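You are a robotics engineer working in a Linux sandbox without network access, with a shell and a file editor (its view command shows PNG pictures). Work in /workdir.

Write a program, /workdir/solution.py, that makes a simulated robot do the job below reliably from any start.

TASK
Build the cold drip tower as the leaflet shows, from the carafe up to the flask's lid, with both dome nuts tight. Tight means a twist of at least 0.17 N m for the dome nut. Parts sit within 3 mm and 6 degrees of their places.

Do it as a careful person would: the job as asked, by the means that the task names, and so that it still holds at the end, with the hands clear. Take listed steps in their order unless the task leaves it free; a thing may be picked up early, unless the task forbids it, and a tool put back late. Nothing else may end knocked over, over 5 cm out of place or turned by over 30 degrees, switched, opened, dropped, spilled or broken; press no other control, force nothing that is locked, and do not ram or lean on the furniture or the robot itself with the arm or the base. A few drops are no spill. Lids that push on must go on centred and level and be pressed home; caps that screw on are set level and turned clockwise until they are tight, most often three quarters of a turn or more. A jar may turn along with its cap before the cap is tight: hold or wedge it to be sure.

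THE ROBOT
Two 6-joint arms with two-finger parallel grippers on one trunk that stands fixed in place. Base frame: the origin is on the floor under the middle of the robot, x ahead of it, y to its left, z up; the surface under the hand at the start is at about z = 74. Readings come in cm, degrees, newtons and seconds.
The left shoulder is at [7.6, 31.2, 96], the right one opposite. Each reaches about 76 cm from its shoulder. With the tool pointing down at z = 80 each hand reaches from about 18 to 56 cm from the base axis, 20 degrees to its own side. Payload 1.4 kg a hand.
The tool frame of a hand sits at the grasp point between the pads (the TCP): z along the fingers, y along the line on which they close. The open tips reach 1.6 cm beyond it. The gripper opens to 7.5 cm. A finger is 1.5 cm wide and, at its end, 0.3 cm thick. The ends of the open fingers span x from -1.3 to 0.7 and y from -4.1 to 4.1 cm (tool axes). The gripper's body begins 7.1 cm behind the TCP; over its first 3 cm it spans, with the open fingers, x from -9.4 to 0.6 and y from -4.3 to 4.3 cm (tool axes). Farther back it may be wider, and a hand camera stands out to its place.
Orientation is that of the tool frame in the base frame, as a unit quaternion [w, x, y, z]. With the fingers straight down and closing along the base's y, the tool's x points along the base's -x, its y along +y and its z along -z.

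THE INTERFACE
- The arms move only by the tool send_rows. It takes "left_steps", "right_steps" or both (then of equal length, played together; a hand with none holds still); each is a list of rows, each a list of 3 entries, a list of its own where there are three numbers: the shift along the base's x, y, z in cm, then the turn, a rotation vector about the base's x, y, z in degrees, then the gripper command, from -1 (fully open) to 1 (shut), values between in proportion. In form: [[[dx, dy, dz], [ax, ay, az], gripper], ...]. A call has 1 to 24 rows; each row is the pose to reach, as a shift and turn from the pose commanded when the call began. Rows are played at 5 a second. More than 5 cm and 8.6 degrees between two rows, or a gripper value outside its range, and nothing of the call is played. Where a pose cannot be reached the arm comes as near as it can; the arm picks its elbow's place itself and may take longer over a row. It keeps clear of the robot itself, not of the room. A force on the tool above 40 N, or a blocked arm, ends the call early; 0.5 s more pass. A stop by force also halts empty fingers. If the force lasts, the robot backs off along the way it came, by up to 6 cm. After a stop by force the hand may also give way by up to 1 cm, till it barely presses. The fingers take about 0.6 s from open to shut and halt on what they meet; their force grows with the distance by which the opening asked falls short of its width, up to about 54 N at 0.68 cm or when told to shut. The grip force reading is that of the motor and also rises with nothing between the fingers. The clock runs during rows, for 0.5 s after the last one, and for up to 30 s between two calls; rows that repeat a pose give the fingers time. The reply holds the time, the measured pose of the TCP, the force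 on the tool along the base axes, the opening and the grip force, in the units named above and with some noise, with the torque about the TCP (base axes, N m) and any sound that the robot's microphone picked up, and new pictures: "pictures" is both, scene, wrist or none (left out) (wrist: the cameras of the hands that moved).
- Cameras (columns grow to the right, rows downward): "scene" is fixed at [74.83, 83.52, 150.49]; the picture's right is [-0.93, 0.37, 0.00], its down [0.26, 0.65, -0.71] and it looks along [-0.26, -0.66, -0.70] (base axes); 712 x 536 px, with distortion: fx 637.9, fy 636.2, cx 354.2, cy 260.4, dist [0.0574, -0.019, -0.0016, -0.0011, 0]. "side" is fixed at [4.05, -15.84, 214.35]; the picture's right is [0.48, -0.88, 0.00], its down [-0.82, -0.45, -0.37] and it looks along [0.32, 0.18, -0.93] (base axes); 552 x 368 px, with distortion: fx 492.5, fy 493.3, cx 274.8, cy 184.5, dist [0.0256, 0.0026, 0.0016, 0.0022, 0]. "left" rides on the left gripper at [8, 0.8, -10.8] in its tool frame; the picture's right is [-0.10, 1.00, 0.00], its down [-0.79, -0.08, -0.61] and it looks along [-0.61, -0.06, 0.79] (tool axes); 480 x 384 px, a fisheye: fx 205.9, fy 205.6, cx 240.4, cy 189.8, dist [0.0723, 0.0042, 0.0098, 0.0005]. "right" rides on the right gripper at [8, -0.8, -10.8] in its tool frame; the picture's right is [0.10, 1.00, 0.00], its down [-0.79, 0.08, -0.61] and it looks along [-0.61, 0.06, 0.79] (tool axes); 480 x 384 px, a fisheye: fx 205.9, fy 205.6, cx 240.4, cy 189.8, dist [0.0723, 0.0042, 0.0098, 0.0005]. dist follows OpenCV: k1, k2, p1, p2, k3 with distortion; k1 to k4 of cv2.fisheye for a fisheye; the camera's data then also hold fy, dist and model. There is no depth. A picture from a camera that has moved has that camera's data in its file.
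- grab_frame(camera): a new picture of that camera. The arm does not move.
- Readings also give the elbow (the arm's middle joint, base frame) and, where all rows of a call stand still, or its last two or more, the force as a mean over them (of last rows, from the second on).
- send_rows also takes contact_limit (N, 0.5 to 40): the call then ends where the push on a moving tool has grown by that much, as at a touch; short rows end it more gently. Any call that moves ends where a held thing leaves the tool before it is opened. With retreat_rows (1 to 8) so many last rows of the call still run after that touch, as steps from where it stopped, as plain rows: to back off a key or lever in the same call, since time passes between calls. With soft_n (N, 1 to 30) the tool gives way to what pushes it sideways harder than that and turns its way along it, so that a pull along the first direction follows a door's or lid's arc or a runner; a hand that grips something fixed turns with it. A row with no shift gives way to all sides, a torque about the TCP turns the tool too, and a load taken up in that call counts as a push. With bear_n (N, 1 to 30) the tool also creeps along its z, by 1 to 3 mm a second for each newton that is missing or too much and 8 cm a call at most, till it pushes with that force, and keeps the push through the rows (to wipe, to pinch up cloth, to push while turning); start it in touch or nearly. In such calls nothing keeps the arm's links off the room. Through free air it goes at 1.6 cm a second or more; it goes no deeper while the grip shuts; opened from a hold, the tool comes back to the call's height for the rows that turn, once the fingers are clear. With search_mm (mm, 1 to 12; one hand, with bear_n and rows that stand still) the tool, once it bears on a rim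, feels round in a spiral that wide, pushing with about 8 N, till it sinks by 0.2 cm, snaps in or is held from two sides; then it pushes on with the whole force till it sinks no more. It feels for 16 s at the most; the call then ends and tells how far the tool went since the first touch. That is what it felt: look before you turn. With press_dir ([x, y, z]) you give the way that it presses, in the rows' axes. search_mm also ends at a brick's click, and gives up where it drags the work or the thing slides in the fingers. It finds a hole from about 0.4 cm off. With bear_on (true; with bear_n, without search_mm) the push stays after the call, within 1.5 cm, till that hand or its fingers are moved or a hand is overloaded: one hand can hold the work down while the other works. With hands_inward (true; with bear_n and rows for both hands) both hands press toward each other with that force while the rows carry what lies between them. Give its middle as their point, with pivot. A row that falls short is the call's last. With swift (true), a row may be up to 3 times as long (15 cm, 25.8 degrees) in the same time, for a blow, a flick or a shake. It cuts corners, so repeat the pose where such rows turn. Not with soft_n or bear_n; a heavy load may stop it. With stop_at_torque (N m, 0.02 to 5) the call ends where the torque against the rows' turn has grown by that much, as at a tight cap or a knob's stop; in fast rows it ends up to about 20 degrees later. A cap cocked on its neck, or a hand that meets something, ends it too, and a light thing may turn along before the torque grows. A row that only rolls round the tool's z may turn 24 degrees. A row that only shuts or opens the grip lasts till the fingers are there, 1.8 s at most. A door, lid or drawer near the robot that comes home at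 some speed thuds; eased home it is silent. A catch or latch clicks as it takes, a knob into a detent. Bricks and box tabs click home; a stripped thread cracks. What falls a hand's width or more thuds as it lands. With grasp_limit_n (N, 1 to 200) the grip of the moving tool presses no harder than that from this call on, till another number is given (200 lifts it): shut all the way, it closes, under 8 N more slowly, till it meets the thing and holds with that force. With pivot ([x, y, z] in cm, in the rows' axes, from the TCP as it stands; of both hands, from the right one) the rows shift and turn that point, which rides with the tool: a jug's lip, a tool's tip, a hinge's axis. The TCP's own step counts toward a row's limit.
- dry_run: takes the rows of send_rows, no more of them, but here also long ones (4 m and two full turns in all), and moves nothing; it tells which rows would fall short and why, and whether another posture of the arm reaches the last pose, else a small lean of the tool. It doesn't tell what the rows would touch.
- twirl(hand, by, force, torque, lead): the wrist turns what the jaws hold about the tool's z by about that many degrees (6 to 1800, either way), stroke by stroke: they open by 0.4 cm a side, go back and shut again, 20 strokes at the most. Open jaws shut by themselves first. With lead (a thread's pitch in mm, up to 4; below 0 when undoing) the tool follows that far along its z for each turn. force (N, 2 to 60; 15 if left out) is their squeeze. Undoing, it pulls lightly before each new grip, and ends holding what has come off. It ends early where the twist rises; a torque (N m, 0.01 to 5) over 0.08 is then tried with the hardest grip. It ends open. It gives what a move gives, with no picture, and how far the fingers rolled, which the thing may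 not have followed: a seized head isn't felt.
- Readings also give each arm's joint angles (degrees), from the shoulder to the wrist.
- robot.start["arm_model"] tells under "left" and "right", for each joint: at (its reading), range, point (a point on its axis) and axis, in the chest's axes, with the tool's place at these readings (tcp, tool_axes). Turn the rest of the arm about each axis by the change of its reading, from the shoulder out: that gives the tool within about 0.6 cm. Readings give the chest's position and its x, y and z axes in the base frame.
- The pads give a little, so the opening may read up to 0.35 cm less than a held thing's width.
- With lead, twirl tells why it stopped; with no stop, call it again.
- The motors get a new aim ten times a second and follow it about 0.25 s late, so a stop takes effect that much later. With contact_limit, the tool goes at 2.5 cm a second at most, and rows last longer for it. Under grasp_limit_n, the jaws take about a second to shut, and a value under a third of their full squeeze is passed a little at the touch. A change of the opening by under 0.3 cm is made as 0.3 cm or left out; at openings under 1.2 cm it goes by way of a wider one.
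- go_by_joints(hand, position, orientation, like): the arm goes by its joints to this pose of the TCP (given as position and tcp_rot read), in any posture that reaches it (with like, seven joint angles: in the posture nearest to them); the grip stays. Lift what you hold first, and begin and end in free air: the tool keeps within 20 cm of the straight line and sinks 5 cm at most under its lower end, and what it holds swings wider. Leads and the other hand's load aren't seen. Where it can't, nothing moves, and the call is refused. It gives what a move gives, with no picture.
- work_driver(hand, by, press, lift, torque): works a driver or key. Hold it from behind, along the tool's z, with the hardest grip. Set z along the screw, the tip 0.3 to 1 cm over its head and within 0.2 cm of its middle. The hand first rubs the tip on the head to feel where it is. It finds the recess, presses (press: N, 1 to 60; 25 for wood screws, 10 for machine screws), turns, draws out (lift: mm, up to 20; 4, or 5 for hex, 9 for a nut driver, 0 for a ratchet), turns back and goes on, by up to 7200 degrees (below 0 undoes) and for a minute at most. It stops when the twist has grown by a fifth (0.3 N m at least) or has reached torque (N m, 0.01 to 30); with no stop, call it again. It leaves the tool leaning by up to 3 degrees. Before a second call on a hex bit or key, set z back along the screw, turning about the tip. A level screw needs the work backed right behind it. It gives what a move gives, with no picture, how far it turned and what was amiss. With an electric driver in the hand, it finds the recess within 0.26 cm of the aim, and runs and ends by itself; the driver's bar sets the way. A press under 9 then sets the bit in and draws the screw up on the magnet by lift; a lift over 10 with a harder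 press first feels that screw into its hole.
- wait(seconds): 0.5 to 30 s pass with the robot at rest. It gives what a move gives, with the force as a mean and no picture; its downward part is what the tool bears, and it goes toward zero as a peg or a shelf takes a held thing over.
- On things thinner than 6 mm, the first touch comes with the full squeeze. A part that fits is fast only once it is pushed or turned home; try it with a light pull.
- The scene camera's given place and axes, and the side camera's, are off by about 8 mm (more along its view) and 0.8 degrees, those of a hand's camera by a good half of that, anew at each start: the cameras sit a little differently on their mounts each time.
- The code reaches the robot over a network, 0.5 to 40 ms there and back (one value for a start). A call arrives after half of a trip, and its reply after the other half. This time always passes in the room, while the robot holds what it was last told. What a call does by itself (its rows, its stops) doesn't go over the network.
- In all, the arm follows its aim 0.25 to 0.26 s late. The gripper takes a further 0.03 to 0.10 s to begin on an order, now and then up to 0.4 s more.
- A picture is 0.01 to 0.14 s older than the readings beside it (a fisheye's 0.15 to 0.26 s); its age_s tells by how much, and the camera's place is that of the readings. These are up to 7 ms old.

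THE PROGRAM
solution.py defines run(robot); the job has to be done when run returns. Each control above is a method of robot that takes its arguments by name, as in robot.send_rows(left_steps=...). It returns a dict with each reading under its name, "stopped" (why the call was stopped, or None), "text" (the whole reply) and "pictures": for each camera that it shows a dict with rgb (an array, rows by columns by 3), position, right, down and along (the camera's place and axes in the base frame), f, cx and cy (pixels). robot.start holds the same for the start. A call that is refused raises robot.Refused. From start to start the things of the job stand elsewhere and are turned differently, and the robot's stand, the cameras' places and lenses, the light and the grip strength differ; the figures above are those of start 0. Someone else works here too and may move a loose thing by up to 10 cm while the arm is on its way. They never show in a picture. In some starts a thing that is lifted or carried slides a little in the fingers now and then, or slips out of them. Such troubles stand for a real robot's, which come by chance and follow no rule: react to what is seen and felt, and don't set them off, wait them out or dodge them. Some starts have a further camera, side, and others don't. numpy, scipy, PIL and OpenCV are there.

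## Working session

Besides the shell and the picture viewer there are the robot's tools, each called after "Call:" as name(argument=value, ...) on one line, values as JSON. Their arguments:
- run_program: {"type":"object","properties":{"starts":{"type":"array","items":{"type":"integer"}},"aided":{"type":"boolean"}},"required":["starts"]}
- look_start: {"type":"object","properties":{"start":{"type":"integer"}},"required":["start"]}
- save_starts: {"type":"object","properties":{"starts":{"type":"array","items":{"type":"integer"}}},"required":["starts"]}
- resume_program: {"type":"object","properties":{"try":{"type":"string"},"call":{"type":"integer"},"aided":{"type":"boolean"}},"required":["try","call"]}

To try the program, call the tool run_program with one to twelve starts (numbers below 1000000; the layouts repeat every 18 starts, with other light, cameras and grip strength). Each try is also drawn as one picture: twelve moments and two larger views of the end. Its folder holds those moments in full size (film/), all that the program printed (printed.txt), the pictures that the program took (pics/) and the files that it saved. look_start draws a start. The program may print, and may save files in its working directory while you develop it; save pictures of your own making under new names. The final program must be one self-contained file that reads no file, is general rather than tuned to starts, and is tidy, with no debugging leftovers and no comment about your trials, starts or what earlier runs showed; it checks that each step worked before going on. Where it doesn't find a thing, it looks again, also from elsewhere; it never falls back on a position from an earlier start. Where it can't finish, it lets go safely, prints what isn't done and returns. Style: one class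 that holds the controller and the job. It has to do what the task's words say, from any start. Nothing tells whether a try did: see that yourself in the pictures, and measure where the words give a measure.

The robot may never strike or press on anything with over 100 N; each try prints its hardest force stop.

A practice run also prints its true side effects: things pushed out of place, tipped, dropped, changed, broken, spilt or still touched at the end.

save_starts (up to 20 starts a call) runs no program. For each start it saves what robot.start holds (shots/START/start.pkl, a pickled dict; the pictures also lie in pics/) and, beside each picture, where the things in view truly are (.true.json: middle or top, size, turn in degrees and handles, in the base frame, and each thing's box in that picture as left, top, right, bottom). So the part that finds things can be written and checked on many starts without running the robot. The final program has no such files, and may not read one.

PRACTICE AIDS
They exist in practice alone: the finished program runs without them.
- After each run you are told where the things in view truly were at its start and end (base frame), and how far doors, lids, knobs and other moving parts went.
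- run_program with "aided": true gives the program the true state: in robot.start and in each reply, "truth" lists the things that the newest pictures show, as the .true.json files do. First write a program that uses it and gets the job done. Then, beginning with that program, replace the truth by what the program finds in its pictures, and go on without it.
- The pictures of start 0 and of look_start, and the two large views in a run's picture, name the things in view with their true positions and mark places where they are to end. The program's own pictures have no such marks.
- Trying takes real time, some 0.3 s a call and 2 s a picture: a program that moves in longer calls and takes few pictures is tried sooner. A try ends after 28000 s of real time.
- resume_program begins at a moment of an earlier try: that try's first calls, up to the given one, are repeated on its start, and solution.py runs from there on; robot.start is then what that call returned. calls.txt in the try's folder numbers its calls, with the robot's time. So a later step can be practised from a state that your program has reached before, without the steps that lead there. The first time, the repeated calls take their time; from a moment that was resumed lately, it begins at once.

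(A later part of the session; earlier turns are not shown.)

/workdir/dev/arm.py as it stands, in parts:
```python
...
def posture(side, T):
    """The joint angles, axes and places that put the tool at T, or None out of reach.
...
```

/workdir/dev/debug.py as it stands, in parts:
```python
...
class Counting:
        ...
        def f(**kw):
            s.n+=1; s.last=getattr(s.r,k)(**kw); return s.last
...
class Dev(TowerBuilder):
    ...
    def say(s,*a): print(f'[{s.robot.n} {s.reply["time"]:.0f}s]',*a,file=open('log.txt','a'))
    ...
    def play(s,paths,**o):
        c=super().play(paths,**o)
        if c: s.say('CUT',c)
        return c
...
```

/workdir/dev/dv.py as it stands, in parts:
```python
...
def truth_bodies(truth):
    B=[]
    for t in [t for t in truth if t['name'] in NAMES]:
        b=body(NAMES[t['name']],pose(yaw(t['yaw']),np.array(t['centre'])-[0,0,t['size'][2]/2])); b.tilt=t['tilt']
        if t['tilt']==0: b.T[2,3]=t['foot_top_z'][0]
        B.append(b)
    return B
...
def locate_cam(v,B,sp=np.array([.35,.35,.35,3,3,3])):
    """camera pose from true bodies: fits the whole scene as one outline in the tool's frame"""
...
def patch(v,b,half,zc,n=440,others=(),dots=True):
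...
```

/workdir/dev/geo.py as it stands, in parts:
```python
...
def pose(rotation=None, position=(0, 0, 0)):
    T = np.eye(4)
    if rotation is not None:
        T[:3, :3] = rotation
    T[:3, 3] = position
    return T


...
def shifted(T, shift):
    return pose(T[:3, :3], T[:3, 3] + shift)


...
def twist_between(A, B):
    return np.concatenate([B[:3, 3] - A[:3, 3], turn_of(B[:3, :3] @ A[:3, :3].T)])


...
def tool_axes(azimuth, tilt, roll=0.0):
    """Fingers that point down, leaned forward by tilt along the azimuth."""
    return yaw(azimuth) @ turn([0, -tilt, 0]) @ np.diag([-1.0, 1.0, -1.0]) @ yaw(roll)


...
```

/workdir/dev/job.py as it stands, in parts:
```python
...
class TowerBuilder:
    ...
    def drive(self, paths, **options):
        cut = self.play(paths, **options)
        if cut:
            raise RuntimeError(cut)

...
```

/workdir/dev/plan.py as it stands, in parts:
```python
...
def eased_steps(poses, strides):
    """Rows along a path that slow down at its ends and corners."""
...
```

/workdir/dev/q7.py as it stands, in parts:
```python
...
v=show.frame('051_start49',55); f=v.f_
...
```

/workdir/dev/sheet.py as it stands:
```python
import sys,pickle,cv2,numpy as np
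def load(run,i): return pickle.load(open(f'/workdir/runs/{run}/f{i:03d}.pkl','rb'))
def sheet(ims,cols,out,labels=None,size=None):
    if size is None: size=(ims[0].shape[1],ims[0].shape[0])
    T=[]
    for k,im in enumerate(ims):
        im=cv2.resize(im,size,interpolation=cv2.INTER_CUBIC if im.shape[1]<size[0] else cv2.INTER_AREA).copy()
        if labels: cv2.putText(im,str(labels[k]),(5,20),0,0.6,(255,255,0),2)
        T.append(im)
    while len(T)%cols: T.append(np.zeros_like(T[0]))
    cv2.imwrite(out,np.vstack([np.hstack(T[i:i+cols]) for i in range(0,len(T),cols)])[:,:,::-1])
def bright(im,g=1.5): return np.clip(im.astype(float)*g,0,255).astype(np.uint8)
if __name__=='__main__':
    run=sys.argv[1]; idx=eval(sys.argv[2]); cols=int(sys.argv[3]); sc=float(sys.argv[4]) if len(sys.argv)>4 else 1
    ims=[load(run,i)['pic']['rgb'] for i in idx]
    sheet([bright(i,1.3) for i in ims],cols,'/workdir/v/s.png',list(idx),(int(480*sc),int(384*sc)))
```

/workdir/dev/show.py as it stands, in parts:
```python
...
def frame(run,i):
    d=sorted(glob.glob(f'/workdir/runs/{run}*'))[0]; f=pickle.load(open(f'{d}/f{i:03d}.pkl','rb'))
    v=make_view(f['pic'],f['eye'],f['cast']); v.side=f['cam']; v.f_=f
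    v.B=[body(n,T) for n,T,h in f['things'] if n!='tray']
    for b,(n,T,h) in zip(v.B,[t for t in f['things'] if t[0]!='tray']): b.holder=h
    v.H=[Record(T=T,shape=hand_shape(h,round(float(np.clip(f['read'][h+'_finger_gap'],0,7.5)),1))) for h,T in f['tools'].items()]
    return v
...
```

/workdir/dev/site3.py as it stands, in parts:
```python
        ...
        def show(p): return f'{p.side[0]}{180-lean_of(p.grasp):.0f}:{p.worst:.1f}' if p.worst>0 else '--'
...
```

```bash
cd /workdir && cat dev/debug.py dev/dv.py dev/show.py go.sh lg.sh tr.sh dev/q5.py dev/edit.py
```

```text
# dev wrapper: logs, saves frames and states; uses truth where a detector is missing
import sys,os,pickle,time,traceback,json
sys.path.insert(0,'/workdir/dev')
from job import *
import dv,world
np.set_printoptions(precision=2,suppress=True,linewidth=200)
class Counting:
    def __init__(s,robot,n=0): s.r=robot; s.n=n; s.start=robot.start; s.Refused=robot.Refused; s.last=None
    def __getattr__(s,k):
        def f(**kw):
            s.n+=1; s.last=getattr(s.r,k)(**kw); return s.last
        return f
KNOWN={'time','arm_model','stopped','text','pictures','truth','chest position','chest axes'}
class Dev(TowerBuilder):
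    nframe=0; truth=None; lift=1.0; spare=1.0
    def say(s,*a): print(f'[{s.robot.n} {s.reply["time"]:.0f}s]',*a,file=open('log.txt','a'))
    def view(s,side):
        v=super().view(side); r=s.robot.last; s.truth=r.get('truth'); s.lastpic=r['pictures'][side]; s.lastview=v; return v
    def dump(s,tag):
        v=s.lastview; pic=dict(s.lastpic)
        rec=dict(cam=v.side,tag=tag,pic=pic,truth=s.truth,read={k:x for k,x in s.reply.items() if k not in('pictures','text','truth')},eye=s.tool(v.side)@s.mount[v.side],mount=s.mount[v.side],cast=s.cast[v.side],
                 things=[(t.name,t.T.copy(),t.holder) for t in s.things+s.trays],tools={h:s.tool(h) for h in SIDES},call=s.robot.n)
        pickle.dump(rec,open(f'f{s.nframe:03d}.pkl','wb')); s.nframe+=1
    def true_of(s,t):
        c=[x for x in s.truth or [] if dv.NAMES.get(x['name'])==t.name]
        m=apply(t.T,[0,0,t.shape.height/2])
        return min(c,key=lambda x:norm(m-x['centre'])) if c else None
    def off(s,t):
        x=s.true_of(t)
        if x is None: return ''
        return f'err{apply(t.T,[0,0,t.shape.height/2])-x["centre"]} lean {lean_of(t.T):.1f}/{x["tilt"]}'
    def sight(s,view,thing,window=None,**k):
        import job
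        keep=job.fit_thing; out=[]
        job.fit_thing=lambda *a:(out.append(keep(*a)),out[-1])[1]
        try: r=super().sight(view,thing,window,**k)
        finally: job.fit_thing=keep
        s.shares.append(f'{thing.name[:4]}{"*"*bool(thing.holder)}:'+('-' if not out or out[0] is None else f'{out[0].share:.2f}/{out[0].tint:.1f}/{out[0].count:.0f}')+{True:'',False:'!',None:'?'}[r])
        return r
    shares=[]
    def look(s,side,*things,**k):
        s.shares=[]; r=super().look(side,*things,**k)
        s.say(f'  f{s.nframe} look',side[0],' '.join(s.shares),s.off(things[-1]) if things else ''); s.dump('look'); r.dumped=1; s.moved(); return r
    def moved(s):
        known=vars(s).setdefault('seen_at',[])
        for x in s.truth or []:
            n=dv.NAMES.get(x['name']); c=[t for t in s.things if t.name==n]
            if c and not any(t.holder for t in c) and min(norm(apply(t.T,[0,0,t.shape.height/2])-x['centre']) for t in c)>2 and (n,x['centre']) not in known:
                known.append((n,x['centre'])); s.say('TRUTH elsewhere',n,x['centre'],'tilt',x['tilt'],'yaw',x['yaw'])
    def check_seat(s,side,thing,step):
        s.step=step
        try: return super().check_seat(side,thing,step)
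        finally: s.say('  check',s.shares[-1],s.off(thing)); s.dump('check'); s.report(side,thing,step.support)
    def inspect(s,side,thing,support):
        try: super().inspect(side,thing,support)
        finally: s.report(side,thing,support)
    def report(s,side,thing,support):
        a,b=s.true_of(thing),s.true_of(support)
        s.say('   miss',s.misfit(thing,place_of(s.step)),'true',None if not(a and b) else (np.array(a['centre'])-[0,0,a['size'][2]/2]-np.array(b['centre'])+[0,0,b['size'][2]/2]-s.step.support.T[:3,:3]@s.step.offset),a and a['tilt'],'F',s.reply[side+'_contact_force'],'lag',twist_between(s.reading(side),s.command[side])[:3],'gap',s.gap(side))
    def seat(s,side,thing,step): s.say('seat',thing.name); return super().seat(side,thing,step)
    def stand(s,thing,step): s.say('STAND',thing.name,step.support.T[:3,3],step.leans[1]); return super().stand(thing,step)
    def pick(s,plan):
        thing=plan.thing; T=thing.T@plan.grasp; s.say('pick',thing.name,plan.side,'az %.0f tilt %.0f worst %.1f'%(azimuth_of(T),180-lean_of(T),plan.worst),thing.T[:3,3]); super().pick(plan)
        s.say(' gap',s.gap(plan.side),'grip moved',twist_between(inverse(plan.grasp),thing.grip))
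    def note_stroke(s,side,nut,step,cut):
        r=s.reply; x=s.true_of(nut)
        s.say('     stroke az %.0f'%azimuth_of(s.tool(side)),'tq',r[side+'_torque'],'F',r[side+'_contact_force'],'gap',s.gap(side),'grip',r[side+'_gripper_force'],'h %.2f'%s.height(nut,step),x and (x['centre'][2],x['yaw']))
    def note_carry(s,holds):
        if s.aided: s.truth=s.robot.grab_frame(camera='scene').get('truth')
        x=s.true_of(s.tower[0]); s.say(' carry',s.tower[0].T[:3,3],'%.0f'%heading(s.tower[0].T[:3,0]),x and (x['centre'],x['yaw'],x['tilt'],x['foot_top_z'][0]),*[(twist_between(s.tool(h),rod_pose(h,s.tower[0].T,holds[h])),s.reply[h+'_contact_force']) for h in SIDES])
    def note(s,trouble):
        s.say('TROUBLE',repr(trouble),' < '.join(f'{f.name}:{f.lineno}' for f in traceback.extract_tb(trouble.__traceback__)[::-1] if 'debug' not in f.filename))
        s.ntrouble=getattr(s,'ntrouble',0)+1; s.save(f't{s.ntrouble}')
    def press(s,side,T,force,lead): s.say('  press',force,'tilt %.0f'%(180-lean_of(T)),s.gap(side)); super().press(side,T,force,lead)
    def screw(s,*a):
        if s.skip_nuts: s.say('screw skipped'); a[2].offset[2]+=.65; return
        super().screw(*a); s.say('tight')
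    skip_nuts=False
    def rake(s): s.say('RAKE'); r=super().rake(); s.say('raked',r); return r
    def put_down(s,t): s.say('PUT DOWN',t.name); super().put_down(t)
    def relocate(s,view,L):
        a=s.tool(view.side); super().relocate(view,L); d=twist_between(a,s.tool(view.side))
        if d.any() and norm(d)>1e-6: s.say('  RELOCATE',view.side,d)
    def wiggle(s,*a): s.say('   wiggle',a[-2:]); super().wiggle(*a)
    def let_go(s,side,thing): s.say('let go'); super().let_go(side,thing)
    def find_again(s,thing): s.say('FIND AGAIN',thing.name,thing.T[:3,3]); super().find_again(thing)
    def lose(s,side,thing): s.say('LOST',thing.name,thing.T[:3,3],'gap',s.gap(side)); super().lose(side,thing)
    def find_tower(s): s.say('FIND TOWER'); super().find_tower(); s.say(s.off(s.tower[0]))
    def take(s,reply):
        super().take(reply)
        for k,v in reply.items():
            if k not in KNOWN and not k.startswith(('left_','right_','stops so','stopped in','head pan')) and 'joints allow' not in k: s.say('REPLY',k,v)
    def play(s,paths,**o):
        c=super().play(paths,**o)
        if c: s.say('CUT',c)
        return c
    def save(s,tag=None):
        st={k:v for k,v in vars(s).items() if k not in('robot','reply','lastview','lastpic')}; st['old_reply']={k:x for k,x in s.reply.items() if k not in('pictures','truth')}
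        pickle.dump((s.robot.n,st),open(f'state_{tag or len(s.tower)-1}.pkl','wb')); s.say('== saved',tag or len(s.tower)-1)
    def add_part(s,step): s.step=step; super().add_part(step); s.save()
    def move_base(s): r=super().move_base(); s.say('base moved',r,s.tower[0].T[:3,3]); s.save(); return r
    def survey(s):
        if not s.tower: super().survey(); s.save('survey')
    def find(s,view,names,*a):
        n=len(s.P); s.shares=[]; super().find(view,names,*a)
        s.say(f'  f{s.nframe} find',view.side[0],names,' '.join(s.shares),' | '.join(f'{t.name} '+(s.off(t) if t.name!='tray' else f'{t.T[:2,3]} {heading(t.T[:3,0]):.0f}') for t in s.things+s.trays if t.slot.start>=n))
        if getattr(view,'dumped',0)==0: s.dump('find'); view.dumped=1
def run(robot,resume=None,action=None):
    R=Counting(robot); b=Dev(R)
    if resume:
        R.n,st=pickle.load(open(resume,'rb')); vars(b).update(st)
        for t in b.things+b.trays:
            t.shape=SHAPES[t.name]; t.doubted=getattr(t,'doubted',False); t.share=getattr(t,'share',0)
            if hasattr(t,'how'): t.how=HANDLING[t.name] if t.how.tilts==HANDLING[t.name].tilts else SHELF_END if t.how.along<0 else t.how
    t=time.time(); b.aided='truth' in robot.start
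    try: (action or Dev.build)(b)
    except Exception as e: traceback.print_exc(file=open('log.txt','a')); print(repr(e),'at part',len(b.tower)); b.save('end')
    if b.aided:
        T=robot.grab_frame(camera='scene').get('truth'); json.dump(T,open('final.json','w'))
    print('parts',len(b.tower)-1,'wall',round(time.time()-t),'cpu',round(time.process_time()))
def offline(path):
    n,st=pickle.load(open(path,'rb')); b=Dev.__new__(Dev); vars(b).update(st); b.reply=st.get('old_reply'); b.robot=Record(n=n)
    for t in b.things+b.trays: t.shape=SHAPES[t.name]
    return b
# dev helpers for vision
import sys,pickle,json,time,glob
sys.path.insert(0,'/workdir/dev')
from vision import *
from sheet import load,sheet,bright
np.set_printoptions(precision=2,suppress=True,linewidth=180)
NAMES={'drip tower base':'base','small carafe':'carafe','drip collar':'collar','tower shelf':'shelf','spacer tube':'spacer','grounds beaker':'beaker','stem filter':'filter','spreader dish':'dish','drip valve':'valve','flask seal':'seal','water flask':'flask','flask lid':'lid','dome nut':'nut'}
def read_pose(r,h):
    q=r[h+'_tcp_rot']; return pose(Rotation.from_quat([q[1],q[2],q[3],q[0]]).as_matrix(),r[h+'_position'])
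def nominal_mount(h):
    s=1 if h=='left' else -1
    R=np.array([[-0.0995*s,0.995,0],[-0.7882,-0.0788*s,-0.6103],[-0.6073,-0.0607*s,0.7922]]).T
    u,_,vt=np.linalg.svd(R); return pose(u@vt,[8,0.8*s,-10.8])
def truth_bodies(truth):
    B=[]
    for t in [t for t in truth if t['name'] in NAMES]:
        b=body(NAMES[t['name']],pose(yaw(t['yaw']),np.array(t['centre'])-[0,0,t['size'][2]/2])); b.tilt=t['tilt']
        if t['tilt']==0: b.T[2,3]=t['foot_top_z'][0]
        B.append(b)
    return B
def frame_view(f,mount=None,cast=(0,0)):
    h=f['cam']; T=read_pose(f['read'],h); M=inverse(T)@camera_pose(f['pic'])
    v=make_view(f['pic'],T@(M if mount is None else mount),cast); v.read=T; v.hand=h; v.given=M; v.gap=f['read'][h+'_finger_gap']
    v.mount=M if mount is None else mount
    return v
def hand_body(v): return Record(name='hand',T=v.eye@inverse(v.mount),shape=hand_shape(v.hand,round(v.gap,1)))
def start_frames(s):
    d=pickle.load(open(f'/workdir/shots/{s}/start.pkl','rb'))
    tr={}
    for c in ('scene','side','left','right'):
        try:
            for t in json.load(open(f'/workdir/shots/{s}/pics/000_{c}.true.json'))['things']: tr[(t['name'],tuple(t['centre']))]=t
        except FileNotFoundError: pass
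    return [dict(cam=h,pic=d['pictures'][h],read=d,truth=list(tr.values())) for h in ('left','right')]
def overlay(v,bodies,sc=2,gain=None,others=None,crop=None,flip=False):
    g=gain or 150/np.percentile(v.rgb,80)
    im=cv2.resize(np.clip(v.rgb*g,0,255).astype(np.uint8),None,fx=sc,fy=sc,interpolation=cv2.INTER_CUBIC)
    for b in bodies:
        ol=seen_outline(v,b,[o for o in (bodies if others is None else others) if o is not b])
        if not len(ol[0]): continue
        e=project(v,b.T,ol)
        o,c=find_edges(v,e,2)
        for uv,oo,cc in zip(e.uv,o,c):
            p=np.round(((uv+.5)*sc-.5)*16).astype(int)
            cv2.circle(im,tuple(int(x) for x in p),int(8+2*sc),(0,255,0) if abs(oo)<1 and cc>.25 else (255,0,255),-1,cv2.LINE_AA,4)
    if crop is not None:
        (x,y),r=crop; im=cv2.getRectSubPix(im,(int(2*r*sc),int(2*r*sc)),(float((x+.5)*sc-.5),float((y+.5)*sc-.5)))
    return im[::-1,::-1].copy() if flip else im
def locate_cam(v,B,sp=np.array([.35,.35,.35,3,3,3])):
    """camera pose from true bodies: fits the whole scene as one outline in the tool's frame"""
    tool=v.eye@inverse(v.mount); hb=hand_body(v); eye0=v.eye.copy()
    O=pose(None,tool[:3,3])
    def ol(T):
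        M=T@inverse(O); cols=[]
        Bs=[Record(name=b.name,T=M@b.T,shape=b.shape) for b in B]
        for b,b0 in zip(Bs,B):
            o=seen_outline(v,b,[x for x in Bs if x is not b]+[hb]); L=inverse(O)@b0.T
            cols.append([apply(L,o[0]),o[1]@L[:3,:3].T,o[2]@L[:3,:3].T,o[3],o[4]])
        return [np.concatenate(c) for c in zip(*cols)]
    r=fit(v,O,np.diag(sp**2),ol)
    if r is None: return None
    v.eye=O@inverse(r.T)@eye0
    return r
def upright(v,T,half,zc,n=440,gamma=.7):
    """pinhole patch of a body, its axis upright; returns image and projector"""
    c=apply(T,[0,0,zc]); eye=v.eye[:3,3]; D=norm(c-eye); d=(c-eye)/D
    r=unit(np.cross(d,T[:3,2])); dn=np.cross(d,r); g=(np.arange(n)-(n-1)/2)*2*half/n
    uv=pixels(v,c+g[None,:,None]*r+g[:,None,None]*dn).astype(np.float32)
    im=cv2.remap(v.rgb,uv[...,0],uv[...,1],cv2.INTER_CUBIC); im=np.clip(im/np.percentile(im,99),0,1)**gamma*255
    def to(W):
        Q=np.asarray(W,float)-eye
        return np.stack([Q@r,Q@dn],-1)/(Q@d)[...,None]*D*n/(2*half)+(n-1)/2
    return im.astype(np.uint8),to
def patch(v,b,half,zc,n=440,others=(),dots=True):
    im,to=upright(v,b.T,half,zc,n)
    if dots:
        ol=seen_outline(v,b,[o for o in others if o is not b])
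        if len(ol[0]):
            e=project(v,b.T,ol)
            o,c=find_edges(v,e,2)
            for p,oo,cc in zip(to(e.points),o,c): cv2.circle(im,tuple(int(a) for a in np.round(p*16)),22,(0,255,0) if abs(oo)<.6 and cc>.25 else (255,0,255),-1,cv2.LINE_AA,4)
    return im
def find_mount(f):
    v=frame_view(f); return fit_mount(v,nominal_mount(f['cam']),v.gap),1
def mounts(s): return {f['cam']:find_mount(f)[0] for f in start_frames(s)}
def located(sel=lambda run,i,s:True,cast=None):
    for run,i,s,eye,M in pickle.load(open('/workdir/dev/frames.pkl','rb')):
        if not sel(run,i,s): continue
        f=load(run,i); v=frame_view(f,M,cast_of(run,s,f['cam'])); v.eye=eye; v.B=truth_bodies(f['truth']); v.key=(run,i); v.start=s; v.frame=f
        yield v
@lru_cache(None)
def cast_of(run,s,h):
    f=start_frames(s)[h=='right'] if s<18 else load(run,int(h=='right'))
    return tuple(table_chroma(frame_view(f)))
# show.py run name half frames...   : patches round a thing with the estimated outlines (top row: bare)
from dv import *
import glob
def frame(run,i):
    d=sorted(glob.glob(f'/workdir/runs/{run}*'))[0]; f=pickle.load(open(f'{d}/f{i:03d}.pkl','rb'))
    v=make_view(f['pic'],f['eye'],f['cast']); v.side=f['cam']; v.f_=f
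    v.B=[body(n,T) for n,T,h in f['things'] if n!='tray']
    for b,(n,T,h) in zip(v.B,[t for t in f['things'] if t[0]!='tray']): b.holder=h
    v.H=[Record(T=T,shape=hand_shape(h,round(float(np.clip(f['read'][h+'_finger_gap'],0,7.5)),1))) for h,T in f['tools'].items()]
    return v
if __name__=='__main__':
    run,name,half=sys.argv[1],sys.argv[2],float(sys.argv[3]); cols=[]
    ids=list(map(int,sys.argv[4:])); n=min(440,1760//len(ids))
    for i in ids:
        v=frame(run,i)
        if name=='all':
            cols.append(overlay(v,v.B,2 if len(ids)<3 else 1,others=v.B+v.H,flip=True)); continue
        b=max([b for b in v.B if b.name==name.rstrip('-')],key=lambda b:b.T[2,3]*(-1 if name[-1]=='-' else 1))
        a=patch(v,b,half,b.shape.height/2,n,dots=False); c=patch(v,b,half,b.shape.height/2,n,others=v.B+v.H)
        cv2.putText(a,f'f{i} {v.side}',(3,14),0,.5,(255,255,0)); cols.append(np.vstack([a,c]))
    if name=='all' and len(cols)>3:
        cols+=[cols[0]*0]*(-len(cols)%3); cols=[np.vstack([np.hstack(cols[k:k+3]) for k in range(0,len(cols),3)])]
    cv2.imwrite('/workdir/v/s.png',np.hstack(cols)[...,::-1])
#!/bin/bash
# usage: go.sh [state.pkl] ['python action body']
cat > /workdir/solution.py <<EOT
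import os; os.environ['OMP_NUM_THREADS']=os.environ['OPENBLAS_NUM_THREADS']='1'
import sys; sys.path.insert(0,'/workdir/dev')
import debug
from debug import *
def action(b):
    ${2:-b.build()}
def run(robot): debug.run(robot,'$1',action)
EOT
#!/bin/bash
# lg.sh run [from-pattern] : short log
f=$(ls -d /workdir/runs/${1}*/ | head -1)log.txt
[ -d /workdir/runs/$1 ] && f=/workdir/runs/$1/log.txt
grep -v -e "${X:- look }" -e '^  File' -e '^    ' -e 'joints allow' -e 'head pan' -e 'stops so far' -e 'REPLY stopped' $f | sed -n "/${2:-.}/,\$p" | sed 's/  */ /g; s/\[ /[/g' | cut -c1-${W:-190}
#!/bin/bash
# tr.sh RUN : troubles per start
for d in $(ls -d runs/${1}*); do echo "=== $d"; grep -E "TROUBLE|LOST|TRUTH|REPLY|STAND|FIND T|Traceback|Error" $d/log.txt | grep -v -e 'joints allow' -e 'head pan' -e 'stops so' | sed 's/  */ /g; s/\[ /[/g; s/RuntimeError//; s/; the commanded pose is now the measured one//; s/ < persist:[0-9]*//; s/ < add_part:[0-9]*//' | awk '{k=$0; sub(/^\[[^]]*\] /,"",k); if(k!=p)print; p=k}' | cut -c1-${W:-170} | head -${N:-14}; done
import os; os.environ['OMP_NUM_THREADS']=os.environ['OPENBLAS_NUM_THREADS']='1'
from debug import *
import glob,job
from multiprocessing import Pool
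class Rep(Dev):
    def say(s,*a): s.out.append(' '.join(map(str,a)))
    def dump(s,tag): pass
    def load(s,f):
        s.take(dict(f['read'])); s.truth=f['truth']; side=f['cam']
        s.mount.setdefault(side,inverse(s.reading(side))@camera_pose(f['pic']))
        v=make_view(f['pic'],s.tool(side)@s.mount[side],s.cast[side]); v.side=side; return v
    def view(s,side): return s.load(s.next)
def f(run):
    F=[pickle.load(open(p,'rb')) for p in sorted(glob.glob(run+'/f0[01]?.pkl'))[:9]]
    s=Rep(Record(start=dict(F[0]['read']),n=0)); s.out=[]; k=0; s.mv=[]
    while F[k]['tag']=='find':
        view=s.load(F[k]); side=view.side
        if k<2: s.calibrate(view)
        for t in s.things: s.sight(view,t)
        if s.missing(['base']): s.find(view,['base'],np.array([50,6]),26)
        if not any(tray.T[1,3]*OUTWARD[side]>0 for tray in s.trays): s.find(view,['tray'],np.array([48,5+30*OUTWARD[side]]),24)
        k+=1
        if s.things and len(s.trays)==2 and k%2==0: break
    if len(s.trays)<2: return run+' FAIL '+'\n'.join(s.out)
    s.trays.sort(key=lambda tray:-tray.T[1,3]); s.room=room_round(s.trays[1]); s.tower=s.things[:1]
    for side,tray in zip(SIDES,list(s.trays)):
        s.next=next(x for x in F if x['tag']=='look' and x['cam']==side); view=s.look(side)
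        s.find(view,['tray'],tray.T[:3,3],13); s.trays=[o for o in s.trays if o is not tray or len(s.trays)==2]; s.arrange(); new=s.trays[side=='right']; s.mv.append('kept' if new is tray else round(norm(new.T[:2,3]-tray.T[:2,3]),1)); tray=new
        s.take_stock(view,tray.T[:3,3]+[3,0,0],22,LAID_OUT[side])
        s.sight(view,tray)
    s.truth=[t for x in F for t in x['truth']][::-1]
    E=np.array([apply(t.T,[0,0,t.shape.height/2])-s.true_of(t)['centre'] for t in s.things]); m=np.median(E,0); r=np.linalg.norm(E-m,axis=1)
    o=f'{run.split("/")[-1]} views {k} common {m} rest {np.median(r):.2f} max {r.max():.2f} {s.things[r.argmax()].name} moved {s.mv} trays {[round(float(t.share),2) for t in s.trays]} min share {min((round(float(t.share),2),t.name) for t in s.things)} doubted {[t.name for t in s.things if t.doubted]} missing {s.missing(sum(KIT,[]))}'
    return o+('\n'+'\n'.join(s.out) if os.environ.get('V') else '')
if __name__=='__main__':
    runs=[p for a in sys.argv[1:] for p in sorted(glob.glob('/workdir/runs/'+a))]
    with Pool(2) as P: print('\n'.join(P.map(f,runs,1)))
def sub(path,pairs):
    s=open(path).read()
    for a,b in pairs:
        assert s.count(a)==1,(path,a,s.count(a))
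        s=s.replace(a,b)
    open(path,'w').write(s)
def swap(path,start,end,new):
    s=open(path).read(); assert s.count(start)==1,(start,s.count(start)); i=s.index(start); j=s.index(end,i+1)
    open(path,'w').write(s[:i]+new+s[j:])
```

```bash
cd /workdir && ls runs | tail -14 && W=220 ./lg.sh 051_start41 | head -30; cat dev/q7.py dev/q4.py; nproc
```

```text
050_start35
050_start43
051_start38
051_start39
051_start41
051_start42
051_start44
051_start45
051_start47
051_start49
051_start50
051_start52
051_start53
051_start61
[3 4s] f0 find l ['base'] base:0.84/0.9/223 base err[-0.33 -0.55 -0. ] lean 0.0/0
[3 4s] f1 find l ['tray'] tray:0.96/0.9/39 tray [33.18 42.13] 84
[4 4s] f1 find r ['tray'] tray:0.65/0.9/40 tray [29.36 -19.05] 93
[6 10s] f3 find l ['tray'] tray:0.90/0.9/70 tray [33.43 42.49] 85
[6 10s] f3 find l ['flask', 'beaker', 'carafe'] flas:0.89/0.6/90 cara:0.84/0.8/62 flask err[-0.16 -0.13 0.05] lean 0.1/0 | carafe err[-0.12 0.06 -0.03] lean 0.2/0
[6 10s] f3 find l ['dish', 'collar', 'filter'] dish:1.00/0.9/63 coll:0.73/1.0/52 filt:0.92/1.0/48 dish err[-0.22 -0.15 0.06] lean 0.0/0 | collar err[-0.02 0.2 -0.01] lean 0.1/0 | filter err[-0.24 -0.12 0.04] lean 0.1/0
[6 10s] f3 find l ['seal'] seal:0.98/1.0/47 seal err[-0.26 -0.09 0.03] lean 0.1/0
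[6 10s] f3 find l ['lid'] lid:0.91/1.0/91 lid err[-0.22 -0.17 0.04] lean 0.0/0
[8 16s] RELOCATE right [0.15 -0.34 -0.55 0.76 -0.31 -0.28]
[8 16s] f4 find r ['tray'] tray:0.83/0.8/76 tray [35.04 -18.46] 93
[8 16s] f4 find r ['shelf', 'shelf'] shel:1.00/1.0/137 shel:0.97/1.0/96 shelf err[0.23 0.22 -0.73] lean 0.1/0 | shelf err[0.28 0.29 -0.74] lean 6.4/6
[8 16s] f4 find r ['spacer', 'spacer', 'valve', 'nut', 'nut'] spac:1.00/0.9/60 spac:0.93/0.9/54 valv:0.98/1.0/56 nut:1.00/1.0/44 nut:1.00/0.9/42 spacer err[0.06 0.05 0.05] lean 0.0/0 | spacer err[-0.11 -0.24 0.04] lean 0
[10 21s] f5 find l ['flask', 'beaker', 'carafe'] flas:0.89/0.7/98 cara:0.93/0.8/61 flask err[-0.14 -0.2 0.05] lean 0.1/0 | carafe err[-0.14 -0.09 -0.03] lean 0.1/0
[14 26s] f7 find r ['beaker'] 
[16 29s] f8 find l ['flask', 'beaker', 'carafe'] flas:0.88/0.6/91 cara:0.87/0.8/64 flask err[-0.14 -0.07 0.05] lean 0.1/0 | carafe err[-0.14 0.11 -0.03] lean 0.1/0
[18 33s] f9 find r ['beaker'] 
[20 36s] f10 find l ['flask', 'beaker'] flas:0.87/0.7/81 flask err[-0.12 -0. 0.04] lean 0.1/0
[23 40s] f11 find r ['beaker'] 
[25 45s] f12 find l ['flask', 'beaker', 'carafe'] flas:0.90/0.7/102 cara:0.90/0.8/61 flask err[-0.14 0.04 0.05] lean 0.0/0 | carafe err[-0.14 0.16 -0.03] lean 0.0/0
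[27 48s] f13 find r ['beaker'] 
[29 52s] f14 find l ['flask', 'beaker'] flas:0.83/0.7/64 flask err[-0.18 0.12 0.05] lean 0.4/0
[31 57s] f15 find r ['beaker'] 
[33 62s] f16 find l ['flask', 'beaker', 'carafe'] flas:0.83/0.6/83 cara:0.82/0.7/65 flask err[-0.14 0.14 0.05] lean 0.1/0 | carafe err[-0.08 0.31 -0.03] lean 0.2/0
[35 65s] f17 find r ['beaker'] 
[37 69s] f18 find l ['flask', 'beaker'] flas:0.87/0.8/65 flask err[-0.09 0.11 0.05] lean 0.1/0
from debug import *
from dv import *
import show
for i in (2,4,6):
    v=show.frame('051_start41',i); tr=[t for t in truth_bodies(v.f_['truth'])]
    if v.side!='left': continue
    r=locate_cam(v,tr); 
    for t in tr:
        if t.name in('beaker','carafe','flask'):
            x=fit_thing(v,t,spread_of(.2,.1,1),v.H); print(i,t.name,'%.2f %.2f %.0f q %.2f'%(x.share,x.tint,x.count,x.share*(0.4+0.6*x.tint)*x.count/(x.count+2)))
            if t.name=='beaker':
                p=apply(t.T,[[2.82*np.cos(a),2.82*np.sin(a),6.7] for a in np.arange(8)*.785]); print(sample(v.tone,pixels(v,p)[None])[0].T)
print(COLOURS['maroon'])
v=show.frame('051_start49',55); f=v.f_
t=[t for t in f['truth'] if t['name']=='tower shelf']; print([(x['centre'],x['yaw'],x['tilt']) for x in t]); print([T[:3,3] for n,T,h in f['things'] if n=='shelf'],f['tools']['right'][:3,3])
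x=min(t,key=lambda x:x['centre'][0]); sh=body('shelf',pose(yaw(x['yaw']),np.array(x['centre'])-[0,0,.6]))
others=[b for b in v.B if not b.holder]+v.H
for w in (.2,.5):
    r=fit_thing(v,sh,spread_of(w,w,3,3),others); print(r.share,r.count,r.T[:3,3],lean_of(r.T))
sh.T=r.T; cv2.imwrite('/workdir/v/s.png',overlay(v,[sh],2,others=others,flip=True)[200:,120:-120,::-1])
from debug import *
from dv import *
run=sys.argv[1]
for i in map(int,sys.argv[2:]):
    f=pickle.load(open(f'/workdir/runs/{run}/f{i:03d}.pkl','rb'))
    v=frame_view(f,f['mount'],f['cast']); B=[body(n,T) for n,T,h in f['things'] if n not in('tray','nut','filter') and not h]; best=None
    rs=np.random.default_rng(0)
    for k in range(10):
        v.eye=twisted(f['tools'][f['cam']],rs.standard_normal(6)*[.4,.4,.6,2,2,2]*(k>0))@f['mount']
        r=locate_cam(v,B,np.array([.4,.4,.4,2,2,2])); r=locate_cam(v,B,np.array([.2,.2,.2,1,1,1]))
        if k==0: s0=r.share
        if best is None or r.share>best[0]: best=r.share,v.eye.copy()
    tool=best[1]@inverse(v.mount)
    print(i,f['cam'],'share %.2f %.2f'%(s0,best[0]),'read->true',twist_between(v.read,tool),'est->true',twist_between(f['tools'][f['cam']],tool),'q',posture(f['cam'],v.read).angles.round())
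2
```

```bash
cd /workdir/dev && python3 - <<'E'
s=open('show.py').read()
s=s.replace("v.side=f['cam']; v.f_=f","v.side=v.hand=f['cam']; v.f_=f; v.mount=f['mount']; v.gap=float(np.clip(f['read'][v.side+'_finger_gap'],0,7.5))")
open('show.py','w').write(s)
E
python3 q7.py
```

```text
2 carafe 0.90 0.79 64 q 0.76
2 beaker 0.74 0.56 80 q 0.53
[[ 4.22  4.2   4.23  4.6   4.03  3.89  4.04  4.42]
 [-0.    0.03 -0.1  -0.2   0.18  0.21  0.01 -0.17]
 [ 0.06  0.08  0.18  0.21  0.17  0.13  0.15  0.17]]
2 flask 0.89 0.64 90 q 0.68
4 carafe 0.91 0.79 61 q 0.77
4 beaker 0.75 0.61 81 q 0.56
[[ 4.45  4.33  4.18  4.53  4.3   3.97  3.86  4.55]
 [-0.03  0.02  0.01 -0.16  0.06  0.37  0.34 -0.16]
 [ 0.07  0.13  0.18  0.19  0.17  0.13  0.13  0.17]]
4 flask 0.89 0.68 98 q 0.71
(0.4, 0.05, 0.22, 0.11, 3.1, 4.5)
[([71.0, -3.2, 75.7], 68.0, 6), ([57.5, -21.6, 79.4], -106.0, 1)]
[array([ 55.16, -21.83,  77.9 ]), array([70.31, -2.89, 75.  ])] [ 56.49 -21.02  80.65]
0.832417943815785 246.0 [ 56.93 -21.16  78.72] 0.6410007276232272
0.8774912356100998 246.0 [ 56.85 -21.09  78.76] 0.81425677974877
```

```bash
cd /workdir/dev && cat > q7.py <<'E'
from debug import *
from dv import *
import show
cols=[]
for i in (2,4,7):
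    v=show.frame('051_start41',i); tr=[t for t in truth_bodies(v.f_['truth'])]
    if v.side!='left': continue
    r=locate_cam(v,tr)
    t=[t for t in tr if t.name=='beaker'][0]
    cols.append(np.vstack([patch(v,t,7,3.6,400,dots=False),patch(v,t,7,3.6,400,others=tr+v.H)]))
    print([(x['name'],x['centre'],x['size']) for x in v.f_['truth'] if 'beaker' in x['name']])
cv2.imwrite('/workdir/v/s.png',np.hstack(cols)[...,::-1])
E
python3 q7.py
```

```text
[('grounds beaker', [41.1, 42.5, 78.0], [5.6, 5.6, 7.2])]
[('grounds beaker', [41.1, 42.5, 78.0], [5.6, 5.6, 7.2])]
[('grounds beaker', [41.1, 42.5, 78.0], [5.6, 5.6, 7.2])]
```

View /workdir/v/s.png

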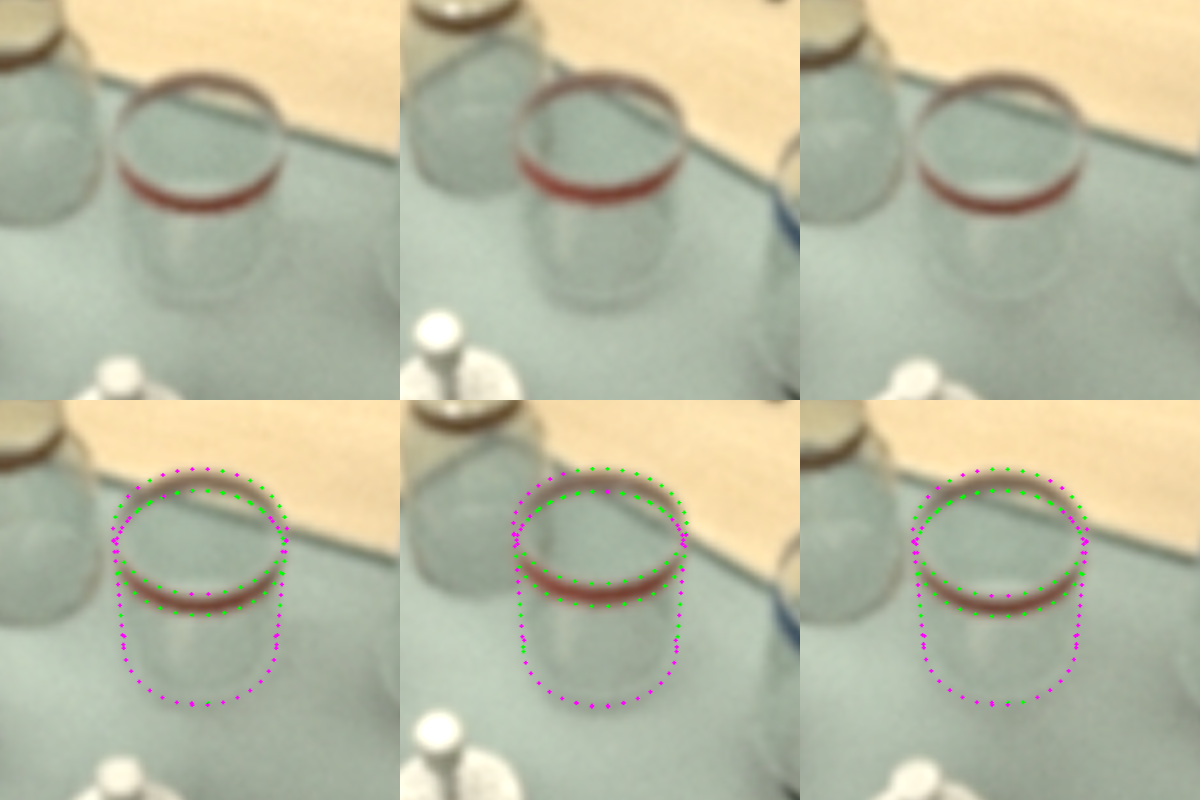

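```bash
cd /workdir && ls runs | sed 's/_start.*//' | sort | uniq -c | tail -14 | tr '\n' ' '; echo; grep -E "LOST|left the tool|leaves|slipped|thud" runs/0[45]*/log.txt | sed 's/runs\///; s/\/log.txt//; s/  */ /g' | cut -c1-170 | head -50; grep -E "TRUTH" runs/0[45]*/log.txt | sed 's/runs\///; s/\/log.txt//; s/  */ /g' | grep -v "tilt [0-9] " | cut -c1-120 | head -30
```

```text
      1 037       1 038       4 039       1 040       1 041       1 042      12 043       1 044       1 045       1 046       4 047       4 048       4 050      12 051 
043_start10:[738 847s] REPLY heard thud
043_start10:[738 847s] CUT stopped in row 16 (left hand): the held thing left the tool; the commanded pose is now the measured one
043_start10:[738 847s] TROUBLE RuntimeError('stopped in row 16 (left hand): the held thing left the tool; the commanded pose is now the measured one') drive:311 < glide:3
043_start10:[738 847s] LOST seal [ 45.97 16.66 107.69] gap 1.84
043_start12:[19 31s] CUT stopped in row 6 (left hand): the held thing left the tool; the commanded pose is now the measured one
043_start12:[19 31s] TROUBLE RuntimeError('stopped in row 6 (left hand): the held thing left the tool; the commanded pose is now the measured one') drive:311 < glide:316 
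043_start12:[19 31s] LOST carafe [49.05 44.37 78.63] gap 4.08
043_start3:[412 531s] REPLY heard thud, thud, thud
048_start34:[387 482s] CUT stopped in row 5 (right hand): the held thing left the tool; the commanded pose is now the measured one
048_start34:[387 482s] TROUBLE RuntimeError('stopped in row 5 (right hand): the held thing left the tool; the commanded pose is now the measured one') drive:333 < approac
048_start34:[387 482s] LOST nut [ 27.86 -34.33 74.48] gap 0.0
048_start34:[469 578s] REPLY heard thud, thud
050_start31:[622 837s] CUT stopped in row 1 (right hand): the held thing left the tool; the commanded pose is now the measured one
050_start31:[623 838s] TROUBLE RuntimeError('stopped in row 1 (right hand): the held thing left the tool; the commanded pose is now the measured one') drive:355 < swing_r
050_start31:[755 1021s] CUT stopped in row 4 (left hand): the held thing left the tool; the commanded pose is now the measured one
050_start31:[756 1022s] TROUBLE RuntimeError('stopped in row 4 (left hand): the held thing left the tool; the commanded pose is now the measured one') drive:355 < swing_r
050_start34:[467 594s] CUT stopped in row 1 (right hand): the held thing left the tool; the commanded pose is now the measured one
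051_start38:[724 945s] REPLY heard thud
051_start45:[236 337s] CUT stopped in row 7 (left hand): the held thing left the tool; the commanded pose is now the measured one
051_start45:[236 337s] TROUBLE RuntimeError('stopped in row 7 (left hand): the held thing left the tool; the commanded pose is now the measured one') drive:381 < follow:3
051_start45:[236 337s] LOST dish [38.71 26.25 86.25] gap 2.77
051_start45:[743 1064s] CUT stopped in row 6 (right hand): the held thing left the tool; the commanded pose is now the measured one
051_start45:[743 1064s] TROUBLE RuntimeError('stopped in row 6 (right hand): the held thing left the tool; the commanded pose is now the measured one') drive:381 < follow
051_start45:[743 1064s] LOST valve [ 33.44 -14.77 88.42] gap 3.31
051_start45:[854 1226s] CUT stopped in row 4 (right hand): the held thing left the tool; the commanded pose is now the measured one
051_start45:[854 1226s] TROUBLE RuntimeError('stopped in row 4 (right hand): the held thing left the tool; the commanded pose is now the measured one') drive:381 < follow
051_start45:[854 1226s] LOST valve [ 30.83 -12.21 77.85] gap 2.47
051_start50:[25 79s] REPLY heard thud
051_start50:[25 79s] CUT stopped in row 21 (left hand): the held thing left the tool; the commanded pose is now the measured one
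051_start50:[25 79s] TROUBLE RuntimeError('stopped in row 21 (left hand): the held thing left the tool; the commanded pose is now the measured one') drive:381 < follow:38
051_start50:[25 79s] LOST carafe [36.98 32.51 90.52] gap 3.28
051_start52:[514 704s] CUT stopped in row 4 (left hand): the held thing left the tool; the commanded pose is now the measured one
051_start52:[587 821s] LOST nut [ 33.52 14.78 104.45] gap 0.02
043_start10:[741 851s] TRUTH elsewhere seal [50.6, 16.3, 77.3] tilt 180 yaw -86.0
043_start3:[362 425s] TRUTH elsewhere shelf [31.6, -28.0, 102.7] tilt 16 yaw 73.0
043_start3:[366 432s] TRUTH elsewhere shelf [44.1, -28.6, 95.7] tilt 21 yaw 85.0
043_start3:[368 436s] TRUTH elsewhere shelf [70.4, -9.8, 78.1] tilt 13 yaw 121.0
043_start3:[371 441s] TRUTH elsewhere shelf [55.2, -13.9, 100.1] tilt 14 yaw 101.0
043_start3:[373 444s] TRUTH elsewhere shelf [55.2, -13.9, 98.6] tilt 14 yaw 101.0
043_start3:[375 446s] TRUTH elsewhere shelf [55.2, -13.8, 98.4] tilt 14 yaw 101.0
043_start3:[377 449s] TRUTH elsewhere shelf [44.3, -28.4, 95.7] tilt 21 yaw 85.0
043_start3:[379 453s] TRUTH elsewhere shelf [44.3, -28.5, 95.8] tilt 21 yaw 85.0
043_start3:[385 467s] TRUTH elsewhere shelf [46.0, -34.0, 95.5] tilt 21 yaw 120.0
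043_start3:[387 474s] TRUTH elsewhere shelf [57.3, -3.5, 79.4] tilt 16 yaw 176.0
043_start3:[390 481s] TRUTH elsewhere shelf [38.4, -12.0, 104.9] tilt 12 yaw 112.0
043_start3:[392 482s] TRUTH elsewhere shelf [38.3, -12.1, 103.5] tilt 12 yaw 112.0
043_start3:[394 486s] TRUTH elsewhere shelf [38.3, -12.0, 103.5] tilt 12 yaw 112.0
043_start3:[396 491s] TRUTH elsewhere shelf [44.3, -28.6, 95.7] tilt 20 yaw 86.0
043_start3:[398 495s] TRUTH elsewhere shelf [44.3, -28.7, 95.6] tilt 20 yaw 86.0
043_start3:[400 500s] TRUTH elsewhere shelf [51.4, -13.8, 94.0] tilt 13 yaw 147.0
043_start3:[402 505s] TRUTH elsewhere shelf [51.4, -13.7, 93.8] tilt 13 yaw 147.0
043_start3:[404 508s] TRUTH elsewhere shelf [45.8, -33.8, 95.6] tilt 19 yaw 121.0
043_start3:[406 514s] TRUTH elsewhere shelf [45.6, -34.0, 95.6] tilt 19 yaw 121.0
043_start3:[413 531s] TRUTH elsewhere shelf [20.8, -38.6, 0.8] tilt 178 yaw -62.0
044_start7:[389 499s] TRUTH elsewhere shelf [71.8, -19.0, 75.3] tilt 15 yaw -92.0
044_start7:[515 641s] TRUTH elsewhere shelf [72.3, -19.1, 75.3] tilt 14 yaw -92.0
051_start38:[549 718s] TRUTH elsewhere nut [30.8, -13.3, 77.8] tilt 51 yaw 70.0
051_start38:[725 945s] TRUTH elsewhere nut [25.3, -8.0, 75.2] tilt 180 yaw 111.0
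051_start45:[239 340s] TRUTH elsewhere dish [37.7, 31.6, 75.8] tilt 16 yaw -100.0
051_start45:[746 1068s] TRUTH elsewhere valve [31.4, -12.3, 76.9] tilt 90 yaw -168.0
051_start45:[858 1231s] TRUTH elsewhere valve [28.6, -10.2, 76.9] tilt 90 yaw 160.0
051_start50:[28 82s] TRUTH elsewhere carafe [37.5, 41.1, 77.3] tilt 90 yaw -14.0
051_start50:[28 82s] TRUTH elsewhere dish [35.3, 32.1, 75.7] tilt 12 yaw -36.0
```

```bash
cd /workdir && cat > dev/pass1.py <<'E'
from debug import *
def test(b):
    b.drive({side: eased_steps([T, pose(tool_axes(0, 25), [*T[:2, 3], 108])], 4.0) for side, T in b.command.items()})
    C=np.array([40,0,116.])
    for name,L,R in (('opposed 45',tool_axes(-45,70,45),tool_axes(45,70,45)),('right angle',tool_axes(-60,50,0),tool_axes(45,90,90)),('narrow',tool_axes(-30,70,-45),tool_axes(30,70,45))):
        G={'left':pose(L,C),'right':pose(R,C)}
        far={s:shifted(T,-12*T[:3,2]) for s,T in G.items()}
        b.say(name,[posture(s,T) and posture(s,T).angles.round() for s,T in G.items()])
        b.say(b.play({s:eased_steps([b.command[s],far[s]],4.0) for s in SIDES}))
        for d in (8,6,4,3,2,1,0):
            goals={s:shifted(T,-d*T[:3,2]) for s,T in G.items()}
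            rows={s+'_steps':[[twist_between(b.command[s],T)[:3].tolist(),twist_between(b.command[s],T)[3:].tolist(),-1]] for s,T in goals.items()}
            r=b.robot.dry_run(**rows); b.say(d,r['text'][:400])
E
./go.sh '' 'import pass1; pass1.test(b)'
```

```text
(no output)
```

Call:
run_program(starts=[3], aided=true)

```text
start 3: the program ran to its end; ended at 12 s after 26 calls; force stops 0; side effects: none; picture: runs/052_start3/film.png
truly, at the start (base frame, cm): drip tower base middle [62.8, 3.7, 87.8], turned 0.0 degrees; small carafe middle [62.7, 40.1, 78.7], turned -89.0 degrees; drip collar middle [53.2, 39.8, 75.5], turned -89.0 degrees; tower shelf middle [67.8, -36.5, 76.0], turned 93.0 degrees; tower shelf middle [55.2, -29.1, 76.2], turned -90.0 degrees; spacer tube middle [48.0, -19.1, 79.6], turned -90.0 degrees; spacer tube middle [48.0, -39.1, 79.6], turned -90.0 degrees; grounds beaker middle [62.9, 31.6, 78.0], turned -89.0 degrees; stem filter middle [54.1, 30.1, 76.7], turned 95.0 degrees; spreader dish middle [53.6, 22.8, 75.2], turned -89.0 degrees; drip valve middle [46.5, -29.1, 76.4], turned -90.0 degrees; flask seal middle [43.8, 35.6, 75.5], turned -89.0 degrees; water flask middle [63.1, 23.1, 79.1], turned -89.0 degrees; flask lid middle [44.0, 26.6, 75.9], turned -89.0 degrees; dome nut middle [42.3, -21.6, 75.6], turned 90.0 degrees; dome nut middle [42.3, -36.6, 75.6], turned 90.0 degrees
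truly, at the end (base frame, cm): drip tower base middle [62.8, 3.7, 87.8], turned 0.0 degrees; small carafe middle [62.7, 40.1, 78.7], turned -89.0 degrees; drip collar middle [53.2, 39.8, 75.5], turned -89.0 degrees; tower shelf middle [67.8, -36.5, 76.0], turned 93.0 degrees; tower shelf middle [55.2, -29.1, 76.2], turned -90.0 degrees; spacer tube middle [48.0, -19.1, 79.6], turned -90.0 degrees; spacer tube middle [48.0, -39.1, 79.6], turned -90.0 degrees; grounds beaker middle [62.9, 31.6, 78.0], turned -89.0 degrees; stem filter middle [54.1, 30.1, 76.7], turned 95.0 degrees; spreader dish middle [53.6, 22.8, 75.2], turned -89.0 degrees; drip valve middle [46.5, -29.1, 76.4], turned -90.0 degrees; flask seal middle [43.8, 35.6, 75.5], turned -89.0 degrees; water flask middle [63.1, 23.1, 79.1], turned -89.0 degrees; flask lid middle [44.0, 26.6, 75.9], turned -89.0 degrees; dome nut middle [42.3, -21.6, 75.6], turned 90.0 degrees; dome nut middle [42.3, -36.6, 75.6], turned 90.0 degrees
parts -1 wall 12 cpu 0
```

```bash
cd /workdir && cut -c1-330 runs/052_start3/log.txt
```

```text
[1 2s] opposed 45 [array([-46.,  -7.,  99.,  18.,   0.,  45.]), array([34., -5., 98., 18., 10., 41.])]
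[2 6s] None
[3 6s] 8 every row is in reach
[4 6s] 6 every row is in reach
[5 6s] 4 every row is in reach
[6 6s] 3 every row is in reach
[7 6s] 2 every row is in reach
[8 6s] 1 every row is in reach
[9 6s] 0 every row is in reach
[9 6s] right angle [array([-36.,  16.,  54.,  62., -18.,  16.]), array([ 31., -10., 127., -28.,  14.,  90.])]
[10 8s] None
[11 8s] 8 every row is in reach
[12 8s] 6 every row is in reach
[13 8s] 4 every row is in reach
[14 8s] 3 every row is in reach
[15 8s] 2 every row is in reach
[16 8s] 1 every row is in reach
[17 8s] 0 every row is in reach
[17 8s] narrow [array([-41.,  -7.,  99.,  18.,  10., -49.]), array([ 41.,  -7.,  99.,  18., -10.,  49.])]
[18 12s] None
[19 12s] 8 every row is in reach
[20 12s] 6 every row is in reach
[21 12s] 4 every row is in reach
[22 12s] 3 every row is in reach
[23 12s] 2 every row is in reach
[24 12s] 1 every row is in reach
[25 12s] 0 every row is in reach
```

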